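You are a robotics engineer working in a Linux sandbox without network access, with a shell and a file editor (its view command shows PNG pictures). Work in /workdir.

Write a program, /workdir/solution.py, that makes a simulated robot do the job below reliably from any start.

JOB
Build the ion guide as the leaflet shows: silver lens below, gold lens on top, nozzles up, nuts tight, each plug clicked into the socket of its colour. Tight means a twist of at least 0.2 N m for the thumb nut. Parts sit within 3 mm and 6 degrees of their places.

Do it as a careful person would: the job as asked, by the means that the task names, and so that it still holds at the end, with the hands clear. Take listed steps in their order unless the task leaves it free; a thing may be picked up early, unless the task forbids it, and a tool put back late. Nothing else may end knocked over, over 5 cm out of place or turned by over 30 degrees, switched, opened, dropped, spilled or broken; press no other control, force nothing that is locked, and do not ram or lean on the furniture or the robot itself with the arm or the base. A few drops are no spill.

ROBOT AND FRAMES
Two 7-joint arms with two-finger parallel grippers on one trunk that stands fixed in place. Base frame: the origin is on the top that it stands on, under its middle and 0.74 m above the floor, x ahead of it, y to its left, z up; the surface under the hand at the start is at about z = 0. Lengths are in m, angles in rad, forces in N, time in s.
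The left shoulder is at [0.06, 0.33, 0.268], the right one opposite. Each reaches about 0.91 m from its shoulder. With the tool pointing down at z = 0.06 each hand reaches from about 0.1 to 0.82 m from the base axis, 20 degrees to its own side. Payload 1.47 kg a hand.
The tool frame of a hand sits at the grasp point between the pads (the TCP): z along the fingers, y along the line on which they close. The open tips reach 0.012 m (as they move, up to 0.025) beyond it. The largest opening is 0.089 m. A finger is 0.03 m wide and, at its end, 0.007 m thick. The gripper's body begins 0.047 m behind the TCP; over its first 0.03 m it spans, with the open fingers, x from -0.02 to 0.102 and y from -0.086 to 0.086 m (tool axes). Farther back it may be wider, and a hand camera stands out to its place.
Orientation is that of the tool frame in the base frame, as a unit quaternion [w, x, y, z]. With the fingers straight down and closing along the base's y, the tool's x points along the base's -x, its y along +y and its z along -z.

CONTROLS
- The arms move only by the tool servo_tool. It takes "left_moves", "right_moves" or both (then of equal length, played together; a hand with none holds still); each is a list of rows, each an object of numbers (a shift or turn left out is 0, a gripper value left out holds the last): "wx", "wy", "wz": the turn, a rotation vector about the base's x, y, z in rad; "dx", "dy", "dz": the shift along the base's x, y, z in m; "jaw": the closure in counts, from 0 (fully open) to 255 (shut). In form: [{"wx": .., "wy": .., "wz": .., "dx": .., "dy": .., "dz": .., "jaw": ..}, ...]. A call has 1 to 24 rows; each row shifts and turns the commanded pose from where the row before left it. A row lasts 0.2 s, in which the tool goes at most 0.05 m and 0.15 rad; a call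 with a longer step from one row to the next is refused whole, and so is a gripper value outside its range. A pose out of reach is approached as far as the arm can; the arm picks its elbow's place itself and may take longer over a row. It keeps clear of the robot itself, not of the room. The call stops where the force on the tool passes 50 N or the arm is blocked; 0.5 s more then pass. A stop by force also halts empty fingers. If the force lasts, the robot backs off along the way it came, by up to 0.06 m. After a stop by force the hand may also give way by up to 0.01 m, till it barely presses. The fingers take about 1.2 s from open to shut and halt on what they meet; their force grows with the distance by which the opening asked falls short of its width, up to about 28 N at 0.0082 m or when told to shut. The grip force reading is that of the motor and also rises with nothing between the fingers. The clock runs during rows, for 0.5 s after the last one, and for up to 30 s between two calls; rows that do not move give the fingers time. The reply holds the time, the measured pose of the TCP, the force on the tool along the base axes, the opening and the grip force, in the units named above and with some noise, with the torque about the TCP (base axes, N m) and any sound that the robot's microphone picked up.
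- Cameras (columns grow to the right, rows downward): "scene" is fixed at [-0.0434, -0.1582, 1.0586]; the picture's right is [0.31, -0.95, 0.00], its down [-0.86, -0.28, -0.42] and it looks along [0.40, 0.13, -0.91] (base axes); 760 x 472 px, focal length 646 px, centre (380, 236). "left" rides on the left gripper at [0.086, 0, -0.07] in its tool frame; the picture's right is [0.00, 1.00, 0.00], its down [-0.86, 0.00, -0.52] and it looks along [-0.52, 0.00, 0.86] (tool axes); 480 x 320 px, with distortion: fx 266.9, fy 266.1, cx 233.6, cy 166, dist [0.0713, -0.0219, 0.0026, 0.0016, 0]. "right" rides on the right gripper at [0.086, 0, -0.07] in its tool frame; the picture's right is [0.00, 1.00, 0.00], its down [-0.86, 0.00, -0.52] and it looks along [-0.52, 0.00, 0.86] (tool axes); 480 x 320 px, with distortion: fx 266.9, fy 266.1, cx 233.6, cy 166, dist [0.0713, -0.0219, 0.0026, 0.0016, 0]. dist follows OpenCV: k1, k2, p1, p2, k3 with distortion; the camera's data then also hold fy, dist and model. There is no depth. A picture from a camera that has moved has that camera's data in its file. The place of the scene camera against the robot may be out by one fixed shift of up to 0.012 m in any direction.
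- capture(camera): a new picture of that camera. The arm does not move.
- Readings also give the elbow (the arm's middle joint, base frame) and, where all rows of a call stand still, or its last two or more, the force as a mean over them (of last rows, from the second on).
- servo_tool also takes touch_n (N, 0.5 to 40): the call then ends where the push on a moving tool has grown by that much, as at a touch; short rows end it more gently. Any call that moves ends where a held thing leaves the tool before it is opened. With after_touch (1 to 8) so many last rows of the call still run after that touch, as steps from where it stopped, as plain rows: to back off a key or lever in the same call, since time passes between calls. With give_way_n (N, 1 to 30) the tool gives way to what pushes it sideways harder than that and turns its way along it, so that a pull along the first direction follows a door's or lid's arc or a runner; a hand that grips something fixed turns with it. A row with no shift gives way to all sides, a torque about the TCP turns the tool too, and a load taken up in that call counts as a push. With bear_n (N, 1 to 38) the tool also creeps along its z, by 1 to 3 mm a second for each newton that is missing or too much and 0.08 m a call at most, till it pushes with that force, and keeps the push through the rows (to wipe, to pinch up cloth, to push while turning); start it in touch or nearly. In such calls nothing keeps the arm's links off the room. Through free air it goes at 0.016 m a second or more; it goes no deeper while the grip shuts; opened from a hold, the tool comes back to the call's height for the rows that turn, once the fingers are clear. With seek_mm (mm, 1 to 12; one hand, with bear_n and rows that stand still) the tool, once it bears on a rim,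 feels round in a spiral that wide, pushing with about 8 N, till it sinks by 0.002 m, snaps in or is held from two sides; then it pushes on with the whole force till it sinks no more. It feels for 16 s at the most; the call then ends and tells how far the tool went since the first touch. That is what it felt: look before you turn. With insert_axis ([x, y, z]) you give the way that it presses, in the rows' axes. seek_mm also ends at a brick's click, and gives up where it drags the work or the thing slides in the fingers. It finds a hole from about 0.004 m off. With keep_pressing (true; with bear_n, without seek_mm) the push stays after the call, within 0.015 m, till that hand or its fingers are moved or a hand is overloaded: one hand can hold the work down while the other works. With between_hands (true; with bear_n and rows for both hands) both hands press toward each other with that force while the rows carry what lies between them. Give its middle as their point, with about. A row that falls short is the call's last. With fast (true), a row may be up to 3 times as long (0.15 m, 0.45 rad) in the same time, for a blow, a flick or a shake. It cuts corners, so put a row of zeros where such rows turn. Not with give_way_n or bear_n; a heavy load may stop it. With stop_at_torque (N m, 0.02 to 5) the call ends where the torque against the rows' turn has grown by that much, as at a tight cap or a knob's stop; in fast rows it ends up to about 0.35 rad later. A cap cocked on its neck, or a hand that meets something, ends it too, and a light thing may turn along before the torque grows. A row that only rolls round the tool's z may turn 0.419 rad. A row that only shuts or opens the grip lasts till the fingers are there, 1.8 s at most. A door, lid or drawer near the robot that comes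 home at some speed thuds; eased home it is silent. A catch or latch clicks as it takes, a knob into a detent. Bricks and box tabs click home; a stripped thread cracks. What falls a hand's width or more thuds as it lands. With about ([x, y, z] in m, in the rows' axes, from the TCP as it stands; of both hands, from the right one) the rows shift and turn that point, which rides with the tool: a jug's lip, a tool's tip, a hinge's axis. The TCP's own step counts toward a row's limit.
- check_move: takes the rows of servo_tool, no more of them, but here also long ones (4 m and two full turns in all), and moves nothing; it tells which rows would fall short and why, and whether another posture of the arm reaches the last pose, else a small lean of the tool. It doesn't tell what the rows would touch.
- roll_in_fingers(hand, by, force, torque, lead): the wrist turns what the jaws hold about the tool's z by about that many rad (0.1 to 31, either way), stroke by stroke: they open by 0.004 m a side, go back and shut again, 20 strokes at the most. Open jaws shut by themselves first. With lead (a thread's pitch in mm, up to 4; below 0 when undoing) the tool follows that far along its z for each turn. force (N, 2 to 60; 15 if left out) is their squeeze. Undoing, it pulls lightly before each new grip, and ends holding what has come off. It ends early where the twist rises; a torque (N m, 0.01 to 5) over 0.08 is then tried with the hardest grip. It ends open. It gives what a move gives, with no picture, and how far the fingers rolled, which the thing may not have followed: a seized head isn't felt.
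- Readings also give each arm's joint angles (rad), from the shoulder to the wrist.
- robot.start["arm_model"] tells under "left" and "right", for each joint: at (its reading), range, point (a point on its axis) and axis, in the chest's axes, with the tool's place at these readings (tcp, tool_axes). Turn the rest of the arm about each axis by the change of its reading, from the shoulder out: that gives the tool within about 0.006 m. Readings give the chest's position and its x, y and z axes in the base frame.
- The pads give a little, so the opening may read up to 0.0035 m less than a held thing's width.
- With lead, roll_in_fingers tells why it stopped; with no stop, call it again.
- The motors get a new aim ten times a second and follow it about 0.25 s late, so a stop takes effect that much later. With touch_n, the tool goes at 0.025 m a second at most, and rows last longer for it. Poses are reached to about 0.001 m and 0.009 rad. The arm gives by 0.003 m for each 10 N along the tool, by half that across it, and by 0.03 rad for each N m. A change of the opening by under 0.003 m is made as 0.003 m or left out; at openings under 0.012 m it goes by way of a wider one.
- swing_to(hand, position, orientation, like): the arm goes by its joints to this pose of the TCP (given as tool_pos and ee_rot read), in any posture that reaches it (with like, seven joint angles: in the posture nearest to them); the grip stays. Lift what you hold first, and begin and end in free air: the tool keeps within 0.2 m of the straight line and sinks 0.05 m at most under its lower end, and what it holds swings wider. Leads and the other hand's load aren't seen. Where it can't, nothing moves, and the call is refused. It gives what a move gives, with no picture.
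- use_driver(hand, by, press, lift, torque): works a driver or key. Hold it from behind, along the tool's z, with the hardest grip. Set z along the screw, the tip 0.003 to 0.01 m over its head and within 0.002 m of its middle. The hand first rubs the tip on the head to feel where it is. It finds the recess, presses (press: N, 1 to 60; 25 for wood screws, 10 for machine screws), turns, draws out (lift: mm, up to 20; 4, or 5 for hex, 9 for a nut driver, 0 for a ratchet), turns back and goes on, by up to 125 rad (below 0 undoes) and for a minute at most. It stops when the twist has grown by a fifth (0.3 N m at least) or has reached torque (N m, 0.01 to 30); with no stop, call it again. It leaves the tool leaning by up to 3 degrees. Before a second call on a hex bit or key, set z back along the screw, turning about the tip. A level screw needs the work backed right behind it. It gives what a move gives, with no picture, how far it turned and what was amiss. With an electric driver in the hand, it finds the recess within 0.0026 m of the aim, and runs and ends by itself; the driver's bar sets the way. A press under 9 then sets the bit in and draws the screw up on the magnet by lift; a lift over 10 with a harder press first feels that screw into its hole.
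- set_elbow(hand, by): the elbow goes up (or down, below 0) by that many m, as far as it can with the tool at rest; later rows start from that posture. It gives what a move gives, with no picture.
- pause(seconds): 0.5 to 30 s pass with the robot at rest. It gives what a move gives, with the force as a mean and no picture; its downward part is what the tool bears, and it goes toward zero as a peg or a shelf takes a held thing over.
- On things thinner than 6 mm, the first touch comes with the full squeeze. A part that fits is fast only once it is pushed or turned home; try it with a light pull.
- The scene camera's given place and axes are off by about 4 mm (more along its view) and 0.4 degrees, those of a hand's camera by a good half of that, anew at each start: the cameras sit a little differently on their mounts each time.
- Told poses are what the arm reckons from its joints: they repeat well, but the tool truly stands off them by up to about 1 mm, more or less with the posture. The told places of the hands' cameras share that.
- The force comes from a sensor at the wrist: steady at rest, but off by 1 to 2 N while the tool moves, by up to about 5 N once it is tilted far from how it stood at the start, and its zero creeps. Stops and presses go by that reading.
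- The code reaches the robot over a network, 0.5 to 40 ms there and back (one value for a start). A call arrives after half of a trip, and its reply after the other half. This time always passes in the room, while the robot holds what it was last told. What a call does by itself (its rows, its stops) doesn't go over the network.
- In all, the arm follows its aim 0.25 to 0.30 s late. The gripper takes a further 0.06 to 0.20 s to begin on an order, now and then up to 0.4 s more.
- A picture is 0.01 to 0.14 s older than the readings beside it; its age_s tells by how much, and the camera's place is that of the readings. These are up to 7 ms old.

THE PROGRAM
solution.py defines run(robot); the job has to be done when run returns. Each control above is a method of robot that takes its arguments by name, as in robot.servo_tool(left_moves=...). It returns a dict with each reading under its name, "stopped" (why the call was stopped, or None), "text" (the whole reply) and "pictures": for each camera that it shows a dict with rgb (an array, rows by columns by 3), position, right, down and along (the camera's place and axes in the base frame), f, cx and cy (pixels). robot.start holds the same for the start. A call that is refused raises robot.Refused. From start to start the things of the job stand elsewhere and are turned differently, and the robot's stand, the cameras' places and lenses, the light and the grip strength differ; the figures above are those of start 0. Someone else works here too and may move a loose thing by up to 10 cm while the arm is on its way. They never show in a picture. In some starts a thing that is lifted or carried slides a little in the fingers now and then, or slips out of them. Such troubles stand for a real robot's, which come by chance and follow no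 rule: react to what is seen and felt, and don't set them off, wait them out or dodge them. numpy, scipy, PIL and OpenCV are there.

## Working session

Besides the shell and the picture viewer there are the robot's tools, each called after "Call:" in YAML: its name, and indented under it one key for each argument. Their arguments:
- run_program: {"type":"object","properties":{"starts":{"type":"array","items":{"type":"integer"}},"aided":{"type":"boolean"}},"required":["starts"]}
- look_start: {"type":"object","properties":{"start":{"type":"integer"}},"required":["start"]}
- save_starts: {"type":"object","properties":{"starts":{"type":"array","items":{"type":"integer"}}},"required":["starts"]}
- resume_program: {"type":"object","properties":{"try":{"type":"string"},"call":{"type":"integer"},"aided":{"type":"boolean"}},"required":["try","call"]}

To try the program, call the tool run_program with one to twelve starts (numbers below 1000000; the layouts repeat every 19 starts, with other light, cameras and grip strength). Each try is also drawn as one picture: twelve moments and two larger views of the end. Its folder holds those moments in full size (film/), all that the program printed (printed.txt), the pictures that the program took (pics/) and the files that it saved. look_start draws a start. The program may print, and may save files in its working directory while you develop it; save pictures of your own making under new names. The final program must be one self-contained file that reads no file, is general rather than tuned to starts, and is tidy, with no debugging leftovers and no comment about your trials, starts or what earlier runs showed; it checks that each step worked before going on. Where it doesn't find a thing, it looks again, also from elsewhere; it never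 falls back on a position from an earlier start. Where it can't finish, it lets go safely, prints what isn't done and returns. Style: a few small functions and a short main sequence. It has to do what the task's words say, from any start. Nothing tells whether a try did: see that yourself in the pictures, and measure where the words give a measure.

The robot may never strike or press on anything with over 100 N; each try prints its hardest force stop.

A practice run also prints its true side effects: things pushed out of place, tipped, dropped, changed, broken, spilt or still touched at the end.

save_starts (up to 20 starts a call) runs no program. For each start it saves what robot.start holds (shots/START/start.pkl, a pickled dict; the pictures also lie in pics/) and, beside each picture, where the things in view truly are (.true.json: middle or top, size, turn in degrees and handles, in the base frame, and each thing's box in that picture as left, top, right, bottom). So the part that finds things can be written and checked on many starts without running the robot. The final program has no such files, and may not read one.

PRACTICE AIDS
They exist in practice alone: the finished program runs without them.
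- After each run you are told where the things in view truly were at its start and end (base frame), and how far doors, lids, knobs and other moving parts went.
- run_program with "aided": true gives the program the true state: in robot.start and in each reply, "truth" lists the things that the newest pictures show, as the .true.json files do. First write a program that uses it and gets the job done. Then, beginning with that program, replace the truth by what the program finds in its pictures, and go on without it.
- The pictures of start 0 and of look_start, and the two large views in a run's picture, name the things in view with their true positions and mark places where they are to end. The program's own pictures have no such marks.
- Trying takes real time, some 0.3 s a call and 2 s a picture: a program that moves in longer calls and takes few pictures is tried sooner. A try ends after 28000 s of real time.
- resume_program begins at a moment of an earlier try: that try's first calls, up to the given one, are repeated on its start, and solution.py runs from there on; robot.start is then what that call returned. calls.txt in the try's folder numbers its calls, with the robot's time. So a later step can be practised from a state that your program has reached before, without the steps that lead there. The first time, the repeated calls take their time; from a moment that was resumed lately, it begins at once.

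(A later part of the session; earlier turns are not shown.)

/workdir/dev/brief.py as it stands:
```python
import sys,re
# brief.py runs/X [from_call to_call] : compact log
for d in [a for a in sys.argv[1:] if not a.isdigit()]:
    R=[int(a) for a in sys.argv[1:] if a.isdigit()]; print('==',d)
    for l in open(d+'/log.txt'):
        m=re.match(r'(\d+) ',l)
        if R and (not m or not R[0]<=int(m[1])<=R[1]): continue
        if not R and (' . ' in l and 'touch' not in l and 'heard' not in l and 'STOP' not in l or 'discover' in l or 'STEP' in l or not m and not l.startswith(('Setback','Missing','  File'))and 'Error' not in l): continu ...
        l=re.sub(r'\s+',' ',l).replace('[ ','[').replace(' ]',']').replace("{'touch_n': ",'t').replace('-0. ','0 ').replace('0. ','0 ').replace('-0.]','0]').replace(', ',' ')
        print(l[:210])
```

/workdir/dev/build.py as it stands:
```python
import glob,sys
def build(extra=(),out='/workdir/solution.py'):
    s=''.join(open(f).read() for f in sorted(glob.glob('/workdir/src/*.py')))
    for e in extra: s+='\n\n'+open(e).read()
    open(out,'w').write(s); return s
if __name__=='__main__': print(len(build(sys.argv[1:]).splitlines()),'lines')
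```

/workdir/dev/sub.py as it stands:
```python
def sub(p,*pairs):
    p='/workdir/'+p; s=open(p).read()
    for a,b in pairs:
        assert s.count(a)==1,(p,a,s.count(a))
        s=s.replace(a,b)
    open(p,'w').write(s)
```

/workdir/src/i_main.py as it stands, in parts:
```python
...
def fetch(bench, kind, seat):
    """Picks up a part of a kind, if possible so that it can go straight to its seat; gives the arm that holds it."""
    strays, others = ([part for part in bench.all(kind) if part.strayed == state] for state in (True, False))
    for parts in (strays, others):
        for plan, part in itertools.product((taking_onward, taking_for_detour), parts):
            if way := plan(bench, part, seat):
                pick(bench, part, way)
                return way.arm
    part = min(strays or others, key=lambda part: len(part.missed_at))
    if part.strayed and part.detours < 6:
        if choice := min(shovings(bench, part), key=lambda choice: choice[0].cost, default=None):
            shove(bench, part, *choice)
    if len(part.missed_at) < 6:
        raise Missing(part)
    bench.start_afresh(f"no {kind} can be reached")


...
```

```bash
cd /workdir; python dev/brief.py runs/034_start157 | cut -c1-200 | head -60; ls runs/034_start157/film
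```

```text
== runs/034_start157
0 0 PICK rod right c1.6 w22 tilt 0.00 at [0.373 -0.385 0.128] J[-0.2 -0.5 0 2.1 0 1.6 0.1] 
7 508 measure rod q 0.68 moved [-0.6 0 0] [0 0 0] 
9 510 . servo r [0 0 -25.] t7} -> [371.4 -385.4 127.4] F [-0.2 0.3 -0.2] Tz -0.01 w 0.0216 
11 513 . servo r [0 0 256.2] -> [372. -385.9 266.6] F [-0.1 0.1 0.0] Tz -0.01 w 0.0 STOP the held thing left the tool {'stopped in row 4 (right hand)': 'the held thing left the tool; the commanded pos
11 513 RECOVER Missing('the rod is not where it should be') 
65 571 LOCATE rod 17.8s [0.329 -0.382 0.03] axis [-0.99 0 -0.17] 
65 571 PICK rod right c4.1 w30 tilt -0.30 at [0.292 -0.382 0.045] J[-0.2 -0.5 0 2. -0.1 1.9 -0.2] 
71 608 measure rod q 0.51 moved [0.4 0.2 -0.1] [0 0 -0.004] 
73 610 . servo r [0 0 -25.] t7} -> [292.3 -381.2 44.9] F [-0.1 0.6 1.0] Tz 0.02 w 0.03 
75 614 SET_DOWN rod right c9.9 w24 tilt -0.47 at [0.287 0 0.029] J[0.7 0 0 1.6 0.3 1.9 0.8] 
79 652 . servo r [0 0 -52.] t6} -> [286.8 0.5 29.5] F [-1.1 -1.1 5.0] Tz 0.04 w 0.0156 
81 655 PICK rod right c9.0 w30 tilt -0.60 at [0.296 0 0.03] J[1.4 -0.5 -0.1 2.2 -0.6 1.3 -1.7] 
87 664 measure rod q 0.40 moved [0.6 0 0] [0 0 -0.01] 
89 667 . servo r [0 0 -25.] t7} -> [297.1 1.1 30.6] F [0.1 0.0 -1.4] Tz 0.02 w 0.03 
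91 670 SET_DOWN rod right c2.5 w24 tilt 0.97 at [0.372 -0.408 0.081] J[-0.1 -0.2 -0.6 2. 0.7 1.9 -2.2] 
96 701 held rod q 0.41 moved [-0.3 0.1 -0.2] [0 -0.004 0.] 
96 701 measure rack q 0.55 moved [-0.7 0.6 -0.1] [0 0 0.001] 
99 703 held rod q 0.43 moved [-0.3 0 -0.8] [0.001 -0.014 0.001] 
99 703 measure rack q 0.56 moved [0.3 -0.3 -0.3] [0 0 0] 
101 706 . servo r [0 0 -10.] t6} -> [371.9 -407.3 91.7] F [-0.3 1.4 0.0] Tz 0.08 w 0.0156 STOP touch {'stopped in row 5 (right hand)': "the force on the tool changed by as much as was asked; the comma
104 707 held rod q 0.47 moved [-0.3 -0.1 -1.5] [0.002 -0.024 0.003] 
106 710 . servo r [0 0 -10.] t6} -> [371.9 -407.9 91.4] F [0.0 1.0 -0.3] Tz 0.07 w 0.0156 STOP touch {'stopped in row 5 (right hand)': "the force on the tool changed by as much as was asked; the comma
109 712 held rod q 0.44 moved [-0.2 -0.2 -1.6] [0.003 -0.025 0.004] 
111 714 . servo r [0 0 -10.] t6} -> [372.2 -405.5 91.6] F [-0.2 1.0 -0.2] Tz 0.08 w 0.0156 STOP touch {'stopped in row 4 (right hand)': "the force on the tool changed by as much as was asked; the comm
114 716 held rod q 0.44 moved [-0.5 -0.2 -2.6] [0.003 -0.043 0.005] 
116 718 . servo r [0 0 -10.] t6} -> [373.2 -406.3 91.4] F [0.0 1.3 -0.1] Tz 0.09 w 0.0156 STOP touch {'stopped in row 4 (right hand)': "the force on the tool changed by as much as was asked; the comma
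119 720 held rod q 0.43 moved [0 0.1 0] [0 -0.002 0.] 
121 722 . servo r [0 0 -10.] t6} -> [371.2 -407.5 85.7] F [0.5 1.4 -2.1] Tz 0.07 w 0.0156 
122 723 . servo r [0 0 -8.] t10} -> [371.1 -407.4 80.3] F [-0.8 1.1 4.0] Tz 0.08 w 0.0156 
124 728 PICK rod right c1.6 w22 tilt 0.00 at [0.372 -0.385 0.127] J[-0.2 -0.5 0 2.1 0 1.6 0.1] 
130 736 measure rod q 0.76 moved [-1.5 0.3 0] [0 0 0] 
132 738 . servo r [0 0 -25.] t7} -> [371. -384.5 126.8] F [0.1 0.6 0.1] Tz -0.01 w 0.0232 
134 742 MOUNT rod right c0.8 w16 tilt 0.00 at [0.349 -0.139 0.16] J[0.6 -0.4 0 2. 0 1.6 0.] 
142 749 held rod q 0.69 moved [0.5 0.2 -0.5] [-0.002 0.015 0.] 
142 749 measure flange q 0.83 moved [1.5 -0.4 0.6] [-0.001 -0.002 -0.011] 
146 753 held rod q 0.76 moved [1.5 -0.2 -0.1] [0.002 0.027 0] 
146 753 measure yoke q 0.86 moved [-0.8 0 -0.2] [0 0 0.003] 
148 756 . servo r [0 0 -10.] t6} -> [351.1 -138.4 162.] F [0.1 0.7 -1.0] Tz -0.01 w 0.008 
149 757 . servo r [0 0 -5.] t10} -> [352.1 -138.1 159.5] F [0.0 0.1 3.5] Tz 0.01 w 0.008 
154 762 measure flange q 0.85 moved [-0.3 0.1 0.3] [-0.001 0 0.001] 
154 762 measure rod q 0.88 moved [0.1 0 -0.7] [0.007 0.003 0] 
154 762 PICK rod right c2.5 w22 tilt 0.00 at [0.373 -0.339 0.127] J[0 -0.5 0 2.1 0 1.6 0] 
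160 768 measure rod q 0.63 moved [-0.5 0 0] [0 0 0.] 
162 770 . servo r [0 0 -25.] t7} -> [373.1 -338.9 127.3] F [0.2 0.4 0.5] Tz -0.01 w 0.022 
164 774 MOUNT rod right c1.7 w16 tilt 0.00 at [0.329 -0.134 0.16] J[0.9 -0.5 -0.2 2. -0.1 1.6 -2.2] 
172 781 held rod q 0.63 moved [1.8 0.1 -0.6] [-0.001 0.039 0.] 
172 781 measure flange q 0.76 moved [-0.3 0 -0.5] [-0.001 -0.001 0.007] 
176 785 held rod q 0.64 moved [0.2 0 0.] [-0.001 0.004 0.] 
176 785 measure yoke q 0.88 moved [1.3 0.4 0.8] [0 0 -0.009] 
178 788 . servo r [0 0 -10.] t6} -> [328. -133.9 161.9] F [0.2 0.9 -1.2] Tz -0.02 w 0.008 
179 788 . servo r [0 0 -5.] t10} -> [328.9 -133.4 159.5] F [-0.4 0.6 2.8] Tz -0.01 w 0.008 
184 794 measure flange q 0.62 moved [-0.9 0.7 0.2] [-0.001 0 -0.003] 
184 794 measure rod q 0.68 moved [-0.1 0 0.7] [0.005 0 0] 
184 794 PICK rod right c2.5 w22 tilt 0.00 at [0.374 -0.293 0.127] J[0.1 -0.5 0 2.1 0 1.6 0.1] 
190 802 measure rod q 0.76 moved [-0.8 -0.1 0] [0 0 0] 
192 804 . servo r [0 0 -25.] t7} -> [373.4 -293.8 127.8] F [0.2 0.6 0.3] Tz 0.0 w 0.022 
194 807 MOUNT rod right c1.8 w16 tilt -0.00 at [0.354 -0.117 0.161] J[0.7 -0.4 -0.1 2. 0 1.6 -0.7] 
202 814 held rod q 0.75 moved [1.8 0 -0.8] [0.001 0.036 0] 
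202 814 measure flange q 0.83 moved [1. -0.3 0.6] [0.002 -0.002 -0.002] 
00_0s.png
01_23s.png
02_45s.png
03_81s.png
04_103s.png
05_156s.png
06_206s.png
07_275s.png
08_353s.png
09_522s.png
10_698s.png
11_861s.png
```

View /workdir/runs/034_start157/film.png

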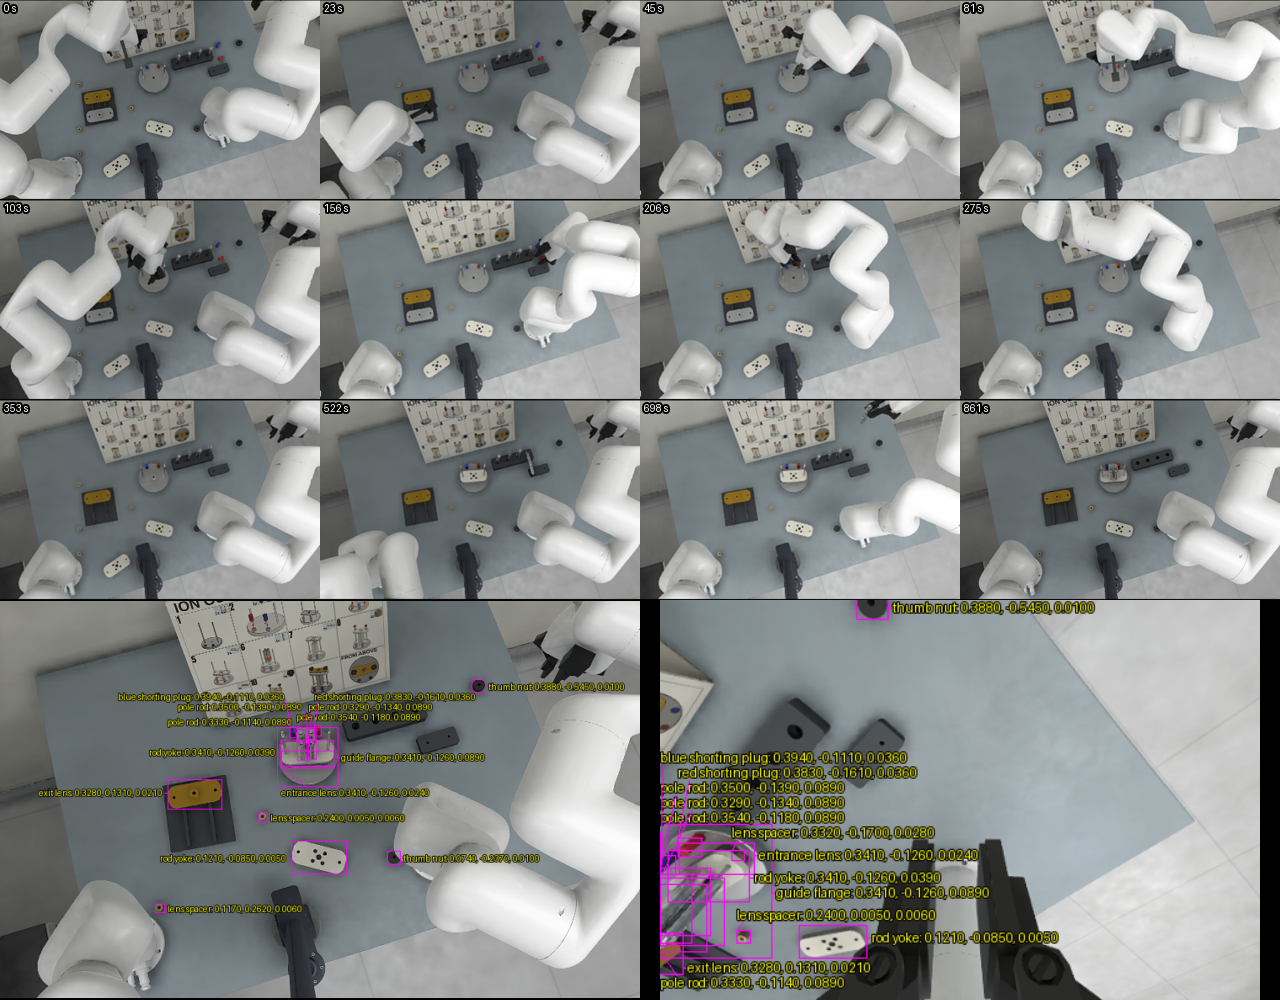

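```bash
cd /workdir && python - <<'E'
exec(open('/workdir/dev/sub.py').read())
sub('src/i_main.py',('''    if len(part.missed_at) < 6:''','''    if len(part.missed_at) < (3 if bench.dead_ends else 6):'''))
E
cp -r src old/src_035; python dev/build.py; awk 'length>120' solution.py | wc -l; python -m pyflakes solution.py 2>/dev/null | head; python -c "import solution"; sed -n 1,40p solution.py; grep -n "#" solution.py | cut -c1-150; export OMP_NUM_THREADS=1; timeout 200 python dev/evalplan.py 5 | cut -c1-900
```

```text
1718 lines
0
"""Builds the ion guide: finds the parts with the hand cameras and stacks them in the leaflet's order."""
import collections
import contextlib
import copy
import functools
import itertools
import math
import re

import cv2
import numpy as np
from scipy import fft
from scipy.spatial.transform import Rotation


# ---------------------------------------------------------------- poses (4 x 4 matrices, metres)

def frame(axes=np.eye(3), origin=(0, 0, 0)):
    pose = np.eye(4)
    pose[:3, :3], pose[:3, 3] = axes, origin
    return pose


def twist(v):
    """The pose of a shift v[:3] and a rotation vector v[3:]."""
    return frame(cv2.Rodrigues(np.array(v[3:6], float))[0], v[:3])


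def shift(x=0.0, y=0.0, z=0.0):
    return frame(origin=(x, y, z))


def spin(angle):
    return twist([0, 0, 0, 0, 0, angle])


def pitch(angle):
    return twist([0, 0, 0, 0, angle, 0])


16:# ---------------------------------------------------------------- poses (4 x 4 matrices, metres)
66:# ---------------------------------------------------------------- shapes
167:# ---------------------------------------------------------------- the things on the table (mm)
200:# The wall behind the table, from the leaflet's foot.
202:# The room round its own feet, mast and shoulders that the robot keeps a hand out of.
208:# Lowest and highest brightness, red over green and green over blue (logarithms), against the table's.
224:# Where each thing shows which paint, and how much that counts in telling it.
244:# The things that have the colour of a part, and points round that colour on them.
260:# How each thing may rest, the usual way first: its pose, the height of the outline that shows best from above,
261:# and the turns to try.
279:# The heights on which a fallen part may lie: on the table or a low thing, and on the plates of the stack.
301:# ---------------------------------------------------------------- pictures
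404:    trust = len(views) * shape.radius / 0.0008  # neighbouring edge points err alike, so a small thing tells little
451:# ---------------------------------------------------------------- finding things from above
520:# ---------------------------------------------------------------- the arms
722:# ---------------------------------------------------------------- what stands where
828:# ---------------------------------------------------------------- choosing how to hold and where to reach
830:# A part's width, the height on its axis where the pads close, how far the fingertips may reach below that,
831:# the hand's best and greatest tilt at the part's seat, and the number of turns that leave the part the same.
844:# How much wider than a part the fingers open, to take it (as a rule, round a pillar, in tight spots) and to let go.
851:# The tool's pose in the part's frame, the width that is held, whether the part can be mounted that way,
852:# and the number of turns about the part's axis that serve as well.
854:# One way to a part: the part's pose, the tool's pose there, the route down to it and the posture at its top.
1138:# ---------------------------------------------------------------- looking
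1140:# Bearing, distance, tilt and turn of a hand for each picture of a look over the table.
1144:# How far a pose may be off before a fit: shifts along and turns about x, y and z.
1161:        share *= 0.88  # a lens's plain underside has no faint edges, so it fits too easily
1348:# ---------------------------------------------------------------- handling
1350:# Where to try an entry (mm along and across the camera's line of sight, along which it judges least well).
1585:# ---------------------------------------------------------------- the job
1591:# The leaflet's steps: a part, the thing that takes it, and its seat on that thing (mm).
5 160s red:via(r-0.3 c3.1 g1.3 to [ 0.19 -0.12] z0.0)r1.0 c4.3+1.9 g0.5 s0 | blu:via(r-0.3 c2.1 g1.3 to [0.34 0.  ] z0.0)r0.8 c3.2+1.8 g0.3 s0 | sil:r-0.0 c4.6+3.2 g0.0 s72 | spa:r0.8 c3.9+3.0 g0.0 s40 | spa:l0.8 c3.9+3.0 g0.0 s40 | yok:l-0.0 c6.2+2.9 g0.0 s48 | rod:r-0.0 c1.6+0.8 g0.0 s0 | rod:r-0.0 c2.5+1.7 g0.0 s0 | rod:r-0.0 c2.5+1.8 g0.0 s0 | rod:r-0.0 c2.5+1.8 g0.0 s0 | yok:via(l-0.0 c4.2 g2.0 to [ 0.14 -0.1 ] z1.0)l-0.0 c2.5+1.3 g0.0 s0 | spa:r0.8 c3.7+2.8 g0.0 s0 | spa:r0.8 c5.8+2.8 g0.0 s0 | gol:r-0.0 c2.2+0.8 g0.0 s0 | nut:r-0.0 c2.9+1.7 g0.0 s0 | nut:r-0.7 c5.2+1.7 g1.0 s0
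```

Call:
run_program:
  starts: [164,165,166,167,168,169,170,171,172,173,174,175]
  aided: false

```text
start 164: the program ran to its end; ended at 1532 s after 792 calls; force stops 0; side effects: none; picture: runs/035_start164/film.png
truly, at the start (base frame, m): guide flange middle [0.306, -0.089, 0.089], turned -175.0 degrees; entrance lens middle [0.278, 0.102, 0.021], turned -85.0 degrees; exit lens middle [0.358, 0.109, 0.021], turned -85.0 degrees; rod yoke middle [0.148, -0.048, 0.005], turned 178.0 degrees; rod yoke middle [0.225, -0.274, 0.005], turned -118.0 degrees; lens spacer middle [0.172, 0.089, 0.006], turned 67.0 degrees; lens spacer middle [0.266, 0.298, 0.006], turned 90.0 degrees; lens spacer middle [0.507, 0.189, 0.006], turned 165.0 degrees; pole rod middle [0.402, -0.219, 0.057], turned -73.0 degrees; pole rod middle [0.415, -0.264, 0.057], turned -73.0 degrees; pole rod middle [0.428, -0.308, 0.057], turned -73.0 degrees; pole rod middle [0.442, -0.352, 0.057], turned -73.0 degrees; thumb nut middle [0.191, -0.157, 0.01], turned 144.0 degrees; thumb nut middle [0.442, -0.465, 0.01], turned 179.0 degrees; red shorting plug middle [0.341, -0.296, 0.007], turned 38.0 degrees; blue shorting plug middle [0.171, 0.015, 0.007], turned -146.0 degrees
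truly, at the end (base frame, m): guide flange middle [0.306, -0.089, 0.089], turned -176.0 degrees; entrance lens middle [0.305, -0.089, 0.024], turned -175.0 degrees; exit lens middle [0.306, -0.089, 0.161], turned -176.0 degrees; rod yoke middle [0.306, -0.089, 0.039], turned -175.0 degrees; rod yoke middle [0.306, -0.089, 0.139], turned -175.0 degrees; lens spacer middle [0.261, -0.092, 0.15], turned -173.0 degrees; lens spacer middle [0.35, -0.086, 0.028], turned -91.0 degrees; lens spacer middle [0.351, -0.085, 0.15], turned 121.0 degrees; lens spacer middle [0.26, -0.092, 0.028], turned 128.0 degrees; pole rod middle [0.296, -0.1, 0.089], turned -160.0 degrees; pole rod middle [0.294, -0.079, 0.089], turned 94.0 degrees; pole rod middle [0.318, -0.099, 0.089], turned -160.0 degrees; pole rod middle [0.316, -0.077, 0.089], turned -55.0 degrees; thumb nut middle [0.351, -0.085, 0.169], turned -169.0 degrees; thumb nut middle [0.261, -0.092, 0.169], turned -142.0 degrees; red shorting plug middle [0.328, -0.039, 0.036], turned 118.0 degrees

start 165: the program ran to its end; ended at 1782 s after 1017 calls; force stops 0; side effects: none; picture: runs/035_start165/film.png
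truly, at the start (base frame, m): guide flange middle [0.218, 0.094, 0.089], turned 165.0 degrees; entrance lens middle [0.331, 0.317, 0.021], turned -101.0 degrees; exit lens middle [0.409, 0.302, 0.021], turned -101.0 degrees; rod yoke middle [0.232, 0.507, 0.005], turned -119.0 degrees; rod yoke middle [0.128, -0.078, 0.005], turned 18.0 degrees; lens spacer middle [0.109, 0.246, 0.006], turned 60.0 degrees; lens spacer middle [0.392, 0.529, 0.006], turned -33.0 degrees; lens spacer middle [0.419, 0.119, 0.006], turned 74.0 degrees; lens spacer middle [0.255, 0.377, 0.006], turned -166.0 degrees; pole rod middle [0.398, -0.104, 0.057], turned -99.0 degrees; pole rod middle [0.391, -0.15, 0.057], turned -99.0 degrees; pole rod middle [0.384, -0.195, 0.057], turned -99.0 degrees; pole rod middle [0.378, -0.241, 0.057], turned -99.0 degrees; thumb nut middle [0.374, 0.083, 0.01], turned 103.0 degrees; thumb nut middle [0.127, -0.191, 0.01], turned 21.0 degrees; red shorting plug middle [0.281, -0.093, 0.007], turned 159.0 degrees
truly, at the end (base frame, m): guide flange middle [0.22, 0.096, 0.089], turned 166.0 degrees; entrance lens middle [0.22, 0.096, 0.024], turned 166.0 degrees; exit lens middle [0.22, 0.097, 0.161], turned 166.0 degrees; rod yoke middle [0.219, 0.097, 0.039], turned 166.0 degrees; rod yoke middle [0.22, 0.096, 0.139], turned 166.0 degrees; lens spacer middle [0.264, 0.085, 0.028], turned -98.0 degrees; pole rod middle [0.207, 0.089, 0.089], turned 46.0 degrees; pole rod middle [0.212, 0.11, 0.089], turned 45.0 degrees; pole rod middle [0.227, 0.084, 0.089], turned 38.0 degrees; pole rod middle [0.233, 0.104, 0.089], turned 1.0 degrees; thumb nut middle [0.176, 0.107, 0.169], turned 103.0 degrees; thumb nut middle [0.264, 0.086, 0.169], turned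 10.0 degrees; red shorting plug middle [0.257, 0.137, 0.036], turned 33.0 degrees; blue shorting plug middle [0.206, 0.149, 0.036], turned -23.0 degrees; lens rest middle [0.367, 0.309, 0.008], turned -101.0 degrees

start 166: the program ran to its end; ended at 1394 s after 733 calls; force stops 0; side effects: none; picture: runs/035_start166/film.png
truly, at the start (base frame, m): guide flange middle [0.341, 0.133, 0.089], turned 12.0 degrees; entrance lens middle [0.27, 0.355, 0.021], turned -100.0 degrees; exit lens middle [0.349, 0.341, 0.021], turned -100.0 degrees; rod yoke middle [0.171, 0.075, 0.005], turned -85.0 degrees; lens spacer middle [-0.001, 0.257, 0.006], turned 7.0 degrees; lens spacer middle [0.19, 0.232, 0.006], turned -36.0 degrees; lens spacer middle [0.223, 0.543, 0.006], turned 42.0 degrees; pole rod middle [0.322, 0.008, 0.057], turned -80.0 degrees; pole rod middle [0.331, -0.037, 0.057], turned -80.0 degrees; pole rod middle [0.339, -0.082, 0.057], turned -80.0 degrees; pole rod middle [0.347, -0.127, 0.057], turned -80.0 degrees; thumb nut middle [0.385, -0.192, 0.01], turned -102.0 degrees; thumb nut middle [0.411, -0.112, 0.01], turned 160.0 degrees; red shorting plug middle [0.11, 0.014, 0.007], turned 88.0 degrees; blue shorting plug middle [0.252, 0.025, 0.007], turned -32.0 degrees; ion guide leaflet middle [0.536, 0.142, 0.133], turned -89.0 degrees
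truly, at the end (base frame, m): guide flange middle [0.341, 0.133, 0.089], turned 11.0 degrees; entrance lens middle [0.341, 0.134, 0.024], turned 11.0 degrees; exit lens middle [0.341, 0.133, 0.161], turned -169.0 degrees; rod yoke middle [0.341, 0.133, 0.039], turned 11.0 degrees; rod yoke middle [0.341, 0.133, 0.139], turned 11.0 degrees; pole rod middle [0.333, 0.121, 0.089], turned -94.0 degrees; pole rod middle [0.329, 0.141, 0.089], turned 161.0 degrees; pole rod middle [0.354, 0.125, 0.089], turned -109.0 degrees; pole rod middle [0.35, 0.146, 0.089], turned -49.0 degrees; thumb nut middle [0.297, 0.125, 0.169], turned -159.0 degrees; thumb nut middle [0.385, 0.142, 0.17], turned -147.0 degrees; red shorting plug middle [0.325, 0.081, 0.036], turned -152.0 degrees; blue shorting plug middle [0.376, 0.091, 0.036], turned -64.0 degrees; lens rest middle [0.309, 0.348, 0.008], turned -100.0 degrees

start 167: the program ran to its end; ended at 1518 s after 777 calls; force stops 0; side effects: none; picture: runs/035_start167/film.png
truly, at the start (base frame, m): guide flange middle [0.359, -0.111, 0.089], turned 169.0 degrees; entrance lens middle [0.335, 0.094, 0.021], turned -97.0 degrees; exit lens middle [0.415, 0.083, 0.021], turned -97.0 degrees; rod yoke middle [0.228, -0.081, 0.005], turned -89.0 degrees; rod yoke middle [0.127, -0.206, 0.005], turned -155.0 degrees; lens spacer middle [0.103, 0.055, 0.006], turned 136.0 degrees; pole rod middle [0.385, -0.253, 0.057], turned -68.0 degrees; pole rod middle [0.402, -0.296, 0.057], turned -68.0 degrees; pole rod middle [0.419, -0.339, 0.057], turned -68.0 degrees; pole rod middle [0.436, -0.382, 0.057], turned -68.0 degrees; thumb nut middle [0.305, -0.522, 0.01], turned -10.0 degrees; thumb nut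 middle [0.194, -0.416, 0.01], turned 31.0 degrees; red shorting plug middle [0.553, -0.374, 0.007], turned 11.0 degrees; blue shorting plug middle [0.203, -0.335, 0.007], turned 45.0 degrees; ion guide leaflet middle [0.587, -0.135, 0.133], turned -91.0 degrees; lens rest middle [0.375, 0.089, 0.008], turned -97.0 degrees
truly, at the end (base frame, m): guide flange middle [0.358, -0.111, 0.089], turned 169.0 degrees; entrance lens middle [0.358, -0.111, 0.024], turned 169.0 degrees; exit lens middle [0.359, -0.111, 0.161], turned 169.0 degrees; rod yoke middle [0.358, -0.112, 0.039], turned -11.0 degrees; rod yoke middle [0.359, -0.112, 0.139], turned 169.0 degrees; lens spacer middle [0.403, -0.12, 0.149], turned 154.0 degrees; lens spacer middle [0.315, -0.103, 0.15], turned 166.0 degrees; pole rod middle [0.346, -0.12, 0.089], turned -161.0 degrees; pole rod middle [0.35, -0.1, 0.089], turned 94.0 degrees; pole rod middle [0.366, -0.124, 0.089], turned -161.0 degrees; pole rod middle [0.37, -0.103, 0.089], turned -56.0 degrees; thumb nut middle [0.314, -0.103, 0.169], turned 133.0 degrees; thumb nut middle [0.402, -0.12, 0.169], turned 23.0 degrees; red shorting plug middle [0.393, -0.069, 0.036], turned 152.0 degrees; blue shorting plug middle [0.342, -0.059, 0.036], turned 109.0 degrees; plug stand middle [0.295, -0.415, 0.007], turned -90.0 degrees

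start 168: the program ran to its end; ended at 1309 s after 691 calls; force stops 0; side effects: none; picture: runs/035_start168/film.png
truly, at the start (base frame, m): guide flange middle [0.272, -0.17, 0.089], turned 2.0 degrees; entrance lens middle [0.297, 0.043, 0.021], turned -101.0 degrees; exit lens middle [0.376, 0.028, 0.021], turned -101.0 degrees; rod yoke middle [0.171, 0.157, 0.005], turned -170.0 degrees; rod yoke middle [0.267, -0.549, 0.005], turned -125.0 degrees; lens spacer middle [0.032, 0.252, 0.006], turned 47.0 degrees; lens spacer middle [0.285, 0.209, 0.006], turned 167.0 degrees; lens spacer middle [0.421, -0.154, 0.006], turned -76.0 degrees; lens spacer middle [0.077, 0.162, 0.006], turned 45.0 degrees; pole rod middle [0.417, -0.258, 0.057], turned -101.0 degrees; pole rod middle [0.408, -0.303, 0.057], turned -101.0 degrees; pole rod middle [0.399, -0.348, 0.057], turned -101.0 degrees; pole rod middle [0.39, -0.393, 0.057], turned -101.0 degrees; thumb nut middle [0.189, -0.334, 0.01], turned -39.0 degrees; thumb nut middle [0.302, -0.302, 0.01], turned 100.0 degrees; red shorting plug middle [0.17, -0.283, 0.007], turned -46.0 degrees
truly, at the end (base frame, m): guide flange middle [0.272, -0.17, 0.089], turned 2.0 degrees; entrance lens middle [0.272, -0.17, 0.024], turned -178.0 degrees; exit lens middle [0.273, -0.17, 0.161], turned -178.0 degrees; rod yoke middle [0.273, -0.17, 0.039], turned 2.0 degrees; rod yoke middle [0.272, -0.17, 0.139], turned 1.0 degrees; lens spacer middle [0.317, -0.169, 0.15], turned -158.0 degrees; lens spacer middle [0.227, -0.171, 0.15], turned 78.0 degrees; pole rod middle [0.262, -0.181, 0.089], turned 167.0 degrees; pole rod middle [0.262, -0.16, 0.089], turned -28.0 degrees; pole rod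 middle [0.284, -0.181, 0.089], turned -104.0 degrees; pole rod middle [0.283, -0.159, 0.089], turned -73.0 degrees; thumb nut middle [0.227, -0.172, 0.169], turned 132.0 degrees; thumb nut middle [0.317, -0.169, 0.17], turned 147.0 degrees; red shorting plug middle [0.248, -0.219, 0.036], turned -30.0 degrees; blue shorting plug middle [0.3, -0.217, 0.036], turned -57.0 degrees; plug stand middle [0.295, -0.415, 0.007], turned -90.0 degrees

start 169: the program ran to its end; ended at 1266 s after 699 calls; force stops 0; side effects: none; picture: runs/035_start169/film.png
truly, at the start (base frame, m): guide flange middle [0.402, -0.115, 0.089], turned 170.0 degrees; entrance lens middle [0.347, 0.088, 0.021], turned -104.0 degrees; exit lens middle [0.425, 0.069, 0.021], turned -104.0 degrees; rod yoke middle [0.361, 0.293, 0.005], turned 22.0 degrees; lens spacer middle [0.243, 0.201, 0.006], turned 145.0 degrees; lens spacer middle [0.211, 0.111, 0.006], turned -159.0 degrees; pole rod middle [0.403, -0.234, 0.057], turned -93.0 degrees; pole rod middle [0.4, -0.28, 0.057], turned -93.0 degrees; pole rod middle [0.398, -0.326, 0.057], turned -93.0 degrees; pole rod middle [0.395, -0.372, 0.057], turned -93.0 degrees; thumb nut middle [0.279, -0.313, 0.01], turned -60.0 degrees; thumb nut middle [0.205, -0.172, 0.01], turned -107.0 degrees; red shorting plug middle [0.466, -0.337, 0.007], turned -139.0 degrees; blue shorting plug middle [0.202, -0.379, 0.007], turned 98.0 degrees; rod stand middle [0.399, -0.303, 0.012], turned -93.0 degrees; lens rest middle [0.386, 0.079, 0.008], turned -104.0 degrees
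truly, at the end (base frame, m): guide flange middle [0.402, -0.115, 0.089], turned 171.0 degrees; entrance lens middle [0.402, -0.115, 0.024], turned 171.0 degrees; exit lens middle [0.402, -0.115, 0.161], turned 170.0 degrees; rod yoke middle [0.402, -0.115, 0.039], turned -9.0 degrees; rod yoke middle [0.402, -0.115, 0.139], turned -9.0 degrees; lens spacer middle [0.446, -0.123, 0.028], turned 148.0 degrees; lens spacer middle [0.447, -0.122, 0.149], turned 179.0 degrees; lens spacer middle [0.358, -0.107, 0.15], turned 144.0 degrees; lens spacer middle [0.357, -0.108, 0.028], turned 15.0 degrees; pole rod middle [0.39, -0.124, 0.089], turned 171.0 degrees; pole rod middle [0.394, -0.103, 0.089], turned 66.0 degrees; pole rod middle [0.411, -0.127, 0.089], turned 170.0 degrees; pole rod middle [0.414, -0.107, 0.089], turned -84.0 degrees; thumb nut middle [0.357, -0.108, 0.17], turned -140.0 degrees; thumb nut middle [0.446, -0.123, 0.169], turned 142.0 degrees; red shorting plug middle [0.435, -0.072, 0.036], turned 111.0 degrees

start 170: the program ran to its end; ended at 1391 s after 755 calls; force stops 0; side effects: none; picture: runs/035_start170/film.png
truly, at the start (base frame, m): guide flange middle [0.359, -0.126, 0.089], turned -18.0 degrees; entrance lens middle [0.288, 0.102, 0.021], turned -90.0 degrees; exit lens middle [0.368, 0.101, 0.021], turned -90.0 degrees; rod yoke middle [0.128, -0.033, 0.005], turned -31.0 degrees; rod yoke middle [0.197, -0.463, 0.005], turned -88.0 degrees; lens spacer middle [0.237, 0.233, 0.006], turned -80.0 degrees; lens spacer middle [0.354, 0.208, 0.006], turned 113.0 degrees; lens spacer middle [0.228, -0.114, 0.006], turned -67.0 degrees; pole rod middle [0.408, -0.299, 0.057], turned -99.0 degrees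; pole rod middle [0.401, -0.344, 0.057], turned -99.0 degrees; pole rod middle [0.394, -0.39, 0.057], turned -99.0 degrees; pole rod middle [0.388, -0.435, 0.057], turned -99.0 degrees; thumb nut middle [0.117, -0.437, 0.01], turned -61.0 degrees; thumb nut middle [0.316, -0.493, 0.01], turned 1.0 degrees; red shorting plug middle [0.198, -0.368, 0.007], turned 149.0 degrees; blue shorting plug middle [0.269, -0.497, 0.007], turned 106.0 degrees
truly, at the end (base frame, m): guide flange middle [0.359, -0.126, 0.089], turned -18.0 degrees; entrance lens middle [0.359, -0.125, 0.024], turned 161.0 degrees; exit lens middle [0.359, -0.126, 0.161], turned 162.0 degrees; rod yoke middle [0.359, -0.126, 0.039], turned -18.0 degrees; rod yoke middle [0.359, -0.126, 0.139], turned -18.0 degrees; lens spacer middle [0.317, -0.112, 0.15], turned 55.0 degrees; lens spacer middle [0.402, -0.14, 0.15], turned 122.0 degrees; pole rod middle [0.346, -0.132, 0.089], turned 57.0 degrees; pole rod middle [0.353, -0.112, 0.089], turned 71.0 degrees; pole rod middle [0.366, -0.139, 0.089], turned 162.0 degrees; pole rod middle [0.373, -0.119, 0.089], turned -78.0 degrees; thumb nut middle [0.317, -0.112, 0.169], turned -41.0 degrees; thumb nut middle [0.402, -0.14, 0.17], turned 1.0 degrees; red shorting plug middle [0.32, -0.163, 0.036], turned -78.0 degrees; blue shorting plug middle [0.369, -0.179, 0.036], turned -121.0 degrees; plug stand middle [0.295, -0.415, 0.007], turned -90.0 degrees

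start 171: the program ran to its end; ended at 1378 s after 700 calls; force stops 0; side effects: none; picture: runs/035_start171/film.png
truly, at the start (base frame, m): guide flange middle [0.32, 0.009, 0.089], turned 99.0 degrees; entrance lens middle [0.345, 0.221, 0.021], turned -97.0 degrees; exit lens middle [0.424, 0.211, 0.021], turned -97.0 degrees; rod yoke middle [0.178, 0.043, 0.005], turned -91.0 degrees; rod yoke middle [0.182, -0.19, 0.005], turned -122.0 degrees; lens spacer middle [0.14, 0.394, 0.006], turned 72.0 degrees; lens spacer middle [0.242, 0.39, 0.006], turned 128.0 degrees; lens spacer middle [0.042, 0.202, 0.006], turned -164.0 degrees; lens spacer middle [0.135, 0.21, 0.006], turned 52.0 degrees; pole rod middle [0.38, -0.113, 0.057], turned -84.0 degrees; pole rod middle [0.385, -0.159, 0.057], turned -84.0 degrees; pole rod middle [0.39, -0.204, 0.057], turned -84.0 degrees; pole rod middle [0.395, -0.25, 0.057], turned -84.0 degrees; thumb nut middle [0.375, -0.337, 0.01], turned -83.0 degrees; thumb nut middle [0.334, -0.458, 0.01], turned -26.0 degrees; red shorting plug middle [0.316, -0.391, 0.007], turned 26.0 degrees
truly, at the end (base frame, m): guide flange middle [0.32, 0.009, 0.089], turned 99.0 degrees; entrance lens middle [0.319, 0.009, 0.024], turned -82.0 degrees; exit lens middle [0.32, 0.009, 0.161], turned -81.0 degrees; rod yoke middle [0.32, 0.009, 0.039], turned -81.0 degrees; rod yoke middle [0.32, 0.009, 0.139], turned 99.0 degrees; lens spacer middle [0.326, -0.036, 0.149], turned 87.0 degrees; lens spacer middle [0.327, -0.036, 0.028], turned 138.0 degrees; pole rod middle [0.332, 0.001, 0.089], turned -96.0 degrees; pole rod middle [0.311, -0.003, 0.089], turned 174.0 degrees; pole rod middle [0.329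, 0.021, 0.089], turned -97.0 degrees; pole rod middle [0.308, 0.018, 0.089], turned -36.0 degrees; thumb nut middle [0.313, 0.053, 0.17], turned 123.0 degrees; thumb nut middle [0.326, -0.036, 0.169], turned -88.0 degrees; red shorting plug middle [0.371, -0.009, 0.036], turned -52.0 degrees; blue shorting plug middle [0.363, 0.042, 0.036], turned -21.0 degrees; plug stand middle [0.295, -0.315, 0.007], turned -90.0 degrees

start 172: the program ran to its end; ended at 1393 s after 722 calls; force stops 0; side effects: none; picture: runs/035_start172/film.png
truly, at the start (base frame, m): guide flange middle [0.283, -0.01, 0.089], turned -96.0 degrees; entrance lens middle [0.33, 0.185, 0.021], turned -90.0 degrees; exit lens middle [0.41, 0.185, 0.021], turned -90.0 degrees; rod yoke middle [0.2, 0.292, 0.005], turned 176.0 degrees; rod yoke middle [0.127, -0.215, 0.005], turned -9.0 degrees; lens spacer middle [0.252, 0.213, 0.006], turned 104.0 degrees; lens spacer middle [0.123, -0.027, 0.006], turned -173.0 degrees; lens spacer middle [0.385, 0.006, 0.006], turned 53.0 degrees; pole rod middle [0.433, -0.142, 0.057], turned -102.0 degrees; pole rod middle [0.423, -0.187, 0.057], turned -102.0 degrees; pole rod middle [0.413, -0.232, 0.057], turned -102.0 degrees; pole rod middle [0.403, -0.277, 0.057], turned -102.0 degrees; thumb nut middle [0.445, -0.393, 0.01], turned 66.0 degrees; thumb nut middle [0.25, -0.172, 0.01], turned -115.0 degrees; blue shorting plug middle [0.229, -0.258, 0.007], turned -33.0 degrees; ion guide leaflet middle [0.587, -0.068, 0.133], turned -90.0 degrees
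truly, at the end (base frame, m): guide flange middle [0.283, -0.01, 0.089], turned -96.0 degrees; entrance lens middle [0.282, -0.01, 0.024], turned 84.0 degrees; exit lens middle [0.282, -0.01, 0.161], turned -96.0 degrees; rod yoke middle [0.283, -0.01, 0.039], turned 85.0 degrees; rod yoke middle [0.283, -0.009, 0.139], turned -95.0 degrees; lens spacer middle [0.278, -0.054, 0.15], turned 123.0 degrees; lens spacer middle [0.278, -0.054, 0.028], turned -103.0 degrees; pole rod middle [0.292, -0.022, 0.089], turned -125.0 degrees; pole rod middle [0.271, -0.019, 0.089], turned 145.0 degrees; pole rod middle [0.294, 0.0, 0.089], turned -125.0 degrees; pole rod middle [0.273, 0.001, 0.089], turned -50.0 degrees; thumb nut middle [0.287, 0.035, 0.169], turned -64.0 degrees; thumb nut middle [0.278, -0.054, 0.17], turned -108.0 degrees; red shorting plug middle [0.237, 0.021, 0.036], turned 69.0 degrees; blue shorting plug middle [0.232, -0.031, 0.036], turned 131.0 degrees; plug stand middle [0.295, -0.315, 0.007], turned -90.0 degrees

start 173: the program ran to its end; ended at 1662 s after 956 calls; force stops 0; side effects: none; picture: runs/035_start173/film.png
truly, at the start (base frame, m): guide flange middle [0.278, 0.085, 0.089], turned -93.0 degrees; entrance lens middle [0.292, 0.268, 0.021], turned -80.0 degrees; exit lens middle [0.371, 0.281, 0.021], turned -80.0 degrees; rod yoke middle [0.045, 0.172, 0.005], turned 93.0 degrees; rod yoke middle [0.281, -0.064, 0.005], turned -178.0 degrees; lens spacer middle [0.168, 0.093, 0.006], turned 75.0 degrees; lens spacer middle [0.454, 0.425, 0.006], turned -126.0 degrees; lens spacer middle [0.279, 0.427, 0.006], turned -41.0 degrees; lens spacer middle [0.32, 0.538, 0.006], turned -138.0 degrees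; pole rod middle [0.397, -0.039, 0.057], turned -93.0 degrees; pole rod middle [0.395, -0.085, 0.057], turned -93.0 degrees; pole rod middle [0.392, -0.131, 0.057], turned -93.0 degrees; pole rod middle [0.39, -0.177, 0.057], turned -93.0 degrees; thumb nut middle [0.055, -0.101, 0.01], turned -173.0 degrees; thumb nut middle [0.319, -0.306, 0.01], turned 28.0 degrees; blue shorting plug middle [0.405, -0.259, 0.007], turned -163.0 degrees
truly, at the end (base frame, m): guide flange middle [0.279, 0.086, 0.089], turned -92.0 degrees; entrance lens middle [0.279, 0.085, 0.024], turned -92.0 degrees; exit lens middle [0.279, 0.086, 0.161], turned -92.0 degrees; rod yoke middle [0.279, 0.085, 0.139], turned -92.0 degrees; rod yoke middle [0.279, 0.085, 0.039], turned -92.0 degrees; lens spacer middle [0.277, 0.041, 0.15], turned -10.0 degrees; lens spacer middle [0.278, 0.04, 0.028], turned 126.0 degrees; pole rod middle [0.269, 0.096, 0.089], turned 148.0 degrees; pole rod middle [0.29, 0.096, 0.089], turned -47.0 degrees; pole rod middle [0.268, 0.075, 0.089], turned 54.0 degrees; pole rod middle [0.289, 0.074, 0.089], turned -58.0 degrees; thumb nut middle [0.281, 0.131, 0.169], turned 51.0 degrees; thumb nut middle [0.277, 0.041, 0.17], turned 104.0 degrees; red shorting plug middle [0.232, 0.113, 0.036], turned -110.0 degrees; blue shorting plug middle [0.23, 0.061, 0.036], turned -110.0 degrees; lens rest middle [0.331, 0.275, 0.008], turned -80.0 degrees

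start 174: the program ran to its end; ended at 1313 s after 706 calls; force stops 0; side effects: none; picture: runs/035_start174/film.png
truly, at the start (base frame, m): guide flange middle [0.306, 0.029, 0.089], turned -87.0 degrees; entrance lens middle [0.328, 0.204, 0.021], turned -87.0 degrees; exit lens middle [0.408, 0.208, 0.021], turned -87.0 degrees; rod yoke middle [0.529, 0.273, 0.005], turned 12.0 degrees; rod yoke middle [0.094, -0.066, 0.005], turned -84.0 degrees; lens spacer middle [0.079, 0.221, 0.006], turned -81.0 degrees; lens spacer middle [0.237, 0.354, 0.006], turned 67.0 degrees; lens spacer middle [0.21, 0.151, 0.006], turned 170.0 degrees; lens spacer middle [0.204, 0.249, 0.006], turned -14.0 degrees; pole rod middle [0.407, -0.174, 0.057], turned -104.0 degrees; pole rod middle [0.396, -0.219, 0.057], turned -104.0 degrees; pole rod middle [0.384, -0.263, 0.057], turned -104.0 degrees; pole rod middle [0.373, -0.308, 0.057], turned -104.0 degrees; thumb nut middle [0.335, -0.092, 0.01], turned -124.0 degrees; thumb nut middle [0.304, -0.408, 0.01], turned -66.0 degrees; red shorting plug middle [0.204, -0.051, 0.007], turned 119.0 degrees
truly, at the end (base frame, m): guide flange middle [0.304, 0.028, 0.089], turned -85.0 degrees; entrance lens middle [0.305, 0.028, 0.024], turned 96.0 degrees; exit lens middle [0.304, 0.028, 0.161], turned -85.0 degrees; rod yoke middle [0.304, 0.028, 0.039], turned -85.0 degrees; rod yoke middle [0.304, 0.029, 0.139], turned -85.0 degrees; lens spacer middle [0.308, -0.017, 0.028], turned 118.0 degrees; lens spacer middle [0.308, -0.016, 0.15], turned -52.0 degrees; pole rod middle [0.293, 0.038, 0.089], turned -40.0 degrees; pole rod middle [0.314, 0.04, 0.089], turned -25.0 degrees; pole rod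 middle [0.295, 0.017, 0.089], turned 65.0 degrees; pole rod middle [0.316, 0.019, 0.089], turned -54.0 degrees; thumb nut middle [0.309, -0.017, 0.17], turned 160.0 degrees; thumb nut middle [0.3, 0.073, 0.169], turned -120.0 degrees; red shorting plug middle [0.254, 0.05, 0.036], turned 157.0 degrees; blue shorting plug middle [0.259, -0.002, 0.036], turned -145.0 degrees; plug stand middle [0.295, -0.315, 0.007], turned -90.0 degrees

start 175: the program ran to its end; ended at 1320 s after 705 calls; force stops 0; side effects: none; picture: runs/035_start175/film.png
truly, at the start (base frame, m): guide flange middle [0.318, -0.112, 0.089], turned -107.0 degrees; entrance lens middle [0.345, 0.128, 0.021], turned -104.0 degrees; exit lens middle [0.422, 0.108, 0.021], turned -104.0 degrees; rod yoke middle [0.115, -0.087, 0.005], turned -174.0 degrees; rod yoke middle [0.037, -0.447, 0.005], turned -25.0 degrees; lens spacer middle [0.21, 0.151, 0.006], turned -45.0 degrees; lens spacer middle [0.263, 0.144, 0.006], turned 72.0 degrees; lens spacer middle [0.116, 0.027, 0.006], turned 131.0 degrees; lens spacer middle [0.258, 0.3, 0.006], turned 165.0 degrees; pole rod middle [0.403, -0.306, 0.057], turned -102.0 degrees; pole rod middle [0.393, -0.351, 0.057], turned -102.0 degrees; pole rod middle [0.384, -0.396, 0.057], turned -102.0 degrees; pole rod middle [0.374, -0.441, 0.057], turned -102.0 degrees; thumb nut middle [0.003, -0.255, 0.01], turned -98.0 degrees; red shorting plug middle [0.244, -0.315, 0.007], turned -25.0 degrees; blue shorting plug middle [0.506, -0.405, 0.007], turned 161.0 degrees
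truly, at the end (base frame, m): guide flange middle [0.318, -0.112, 0.089], turned -107.0 degrees; entrance lens middle [0.318, -0.112, 0.024], turned -107.0 degrees; exit lens middle [0.318, -0.112, 0.161], turned -107.0 degrees; rod yoke middle [0.318, -0.112, 0.039], turned -107.0 degrees; rod yoke middle [0.318, -0.112, 0.139], turned 73.0 degrees; lens spacer middle [0.304, -0.155, 0.15], turned -41.0 degrees; lens spacer middle [0.305, -0.155, 0.028], turned 172.0 degrees; pole rod middle [0.311, -0.099, 0.089], turned -32.0 degrees; pole rod middle [0.331, -0.105, 0.089], turned -32.0 degrees; pole rod middle [0.304, -0.119, 0.089], turned 73.0 degrees; pole rod middle [0.325, -0.126, 0.089], turned -47.0 degrees; thumb nut middle [0.331, -0.069, 0.169], turned 144.0 degrees; thumb nut middle [0.305, -0.155, 0.17], turned 90.0 degrees; red shorting plug middle [0.28, -0.073, 0.036], turned 117.0 degrees; blue shorting plug middle [0.265, -0.123, 0.036], turned 131.0 degrees; plug stand middle [0.295, -0.415, 0.007], turned -90.0 degrees
```

```bash
cd /workdir; head -c 600 runs/035_start164/calls.txt; echo; grep -n "roll_in" runs/035_start164/calls.txt | cut -c1-300 | tail -3; ls runs/035_start164; for r in runs/035_start*; do echo "$r printed=$(wc -c < $r/printed.txt) left=$(grep -c 'left the tool' $r/calls.txt) snap=$(grep -ci 'snap' $r/calls.txt) thud=$(grep -ci 'thud' $r/calls.txt) rolls=$(grep -c roll_in $r/calls.txt)"; done
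python - <<'E'
from PIL import Image
import glob
ims=[Image.open(sorted(glob.glob(d+'/film/*.png'))[-1]).convert('RGB') for d in sorted(glob.glob('/workdir/runs/035_start*'))]
print(ims[0].size)
W=Image.new('RGB',(600*3,372*4))
for i,m in enumerate(ims): W.paste(m.resize((600,372)),(600*(i%3),372*(i//3)))
W.save('/tmp/ends.png')
E
```

```text
1 1.2 s servo_tool
2 1.9 s servo_tool
3 5.6 s swing_to
4 9.3 s swing_to
5 10.3 s pause
6 10.4 s capture
7 12.2 s swing_to
8 13.2 s pause
9 13.3 s capture
10 15.0 s swing_to
11 16.0 s pause
12 16.0 s capture
13 18.2 s swing_to
14 19.2 s pause
15 19.2 s capture
16 21.5 s swing_to
17 22.5 s pause
18 22.5 s capture
19 23.9 s swing_to
20 24.9 s pause
21 24.9 s capture
22 26.8 s swing_to
23 27.9 s pause
24 27.9 s capture
25 30.0 s swing_to
26 31.0 s pause
27 31.0 s capture
28 32.3 s swing_to
29 34.0 s swing_to
30 35.0 s pause
31 35.0 s capture
32 37.5 s swing_to
33 38.5 s pause
34 38.6 s capture
35 
757:757 1448.7 s roll_in_fingers
770:770 1502.0 s roll_in_fingers
783:783 1524.8 s roll_in_fingers
calls.txt
film
film.png
pics
printed.txt
solution.py
runs/035_start164 printed=0 left=0 snap=0 thud=0 rolls=10
runs/035_start165 printed=0 left=0 snap=0 thud=0 rolls=6
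runs/035_start166 printed=0 left=0 snap=0 thud=0 rolls=6
runs/035_start167 printed=0 left=0 snap=0 thud=0 rolls=6
runs/035_start168 printed=0 left=0 snap=0 thud=0 rolls=6
runs/035_start169 printed=0 left=0 snap=0 thud=0 rolls=7
runs/035_start170 printed=0 left=0 snap=0 thud=0 rolls=6
runs/035_start171 printed=0 left=0 snap=0 thud=0 rolls=6
runs/035_start172 printed=0 left=0 snap=0 thud=0 rolls=6
runs/035_start173 printed=0 left=0 snap=0 thud=0 rolls=6
runs/035_start174 printed=0 left=0 snap=0 thud=0 rolls=6
runs/035_start175 printed=0 left=0 snap=0 thud=0 rolls=6
(640, 400)
```

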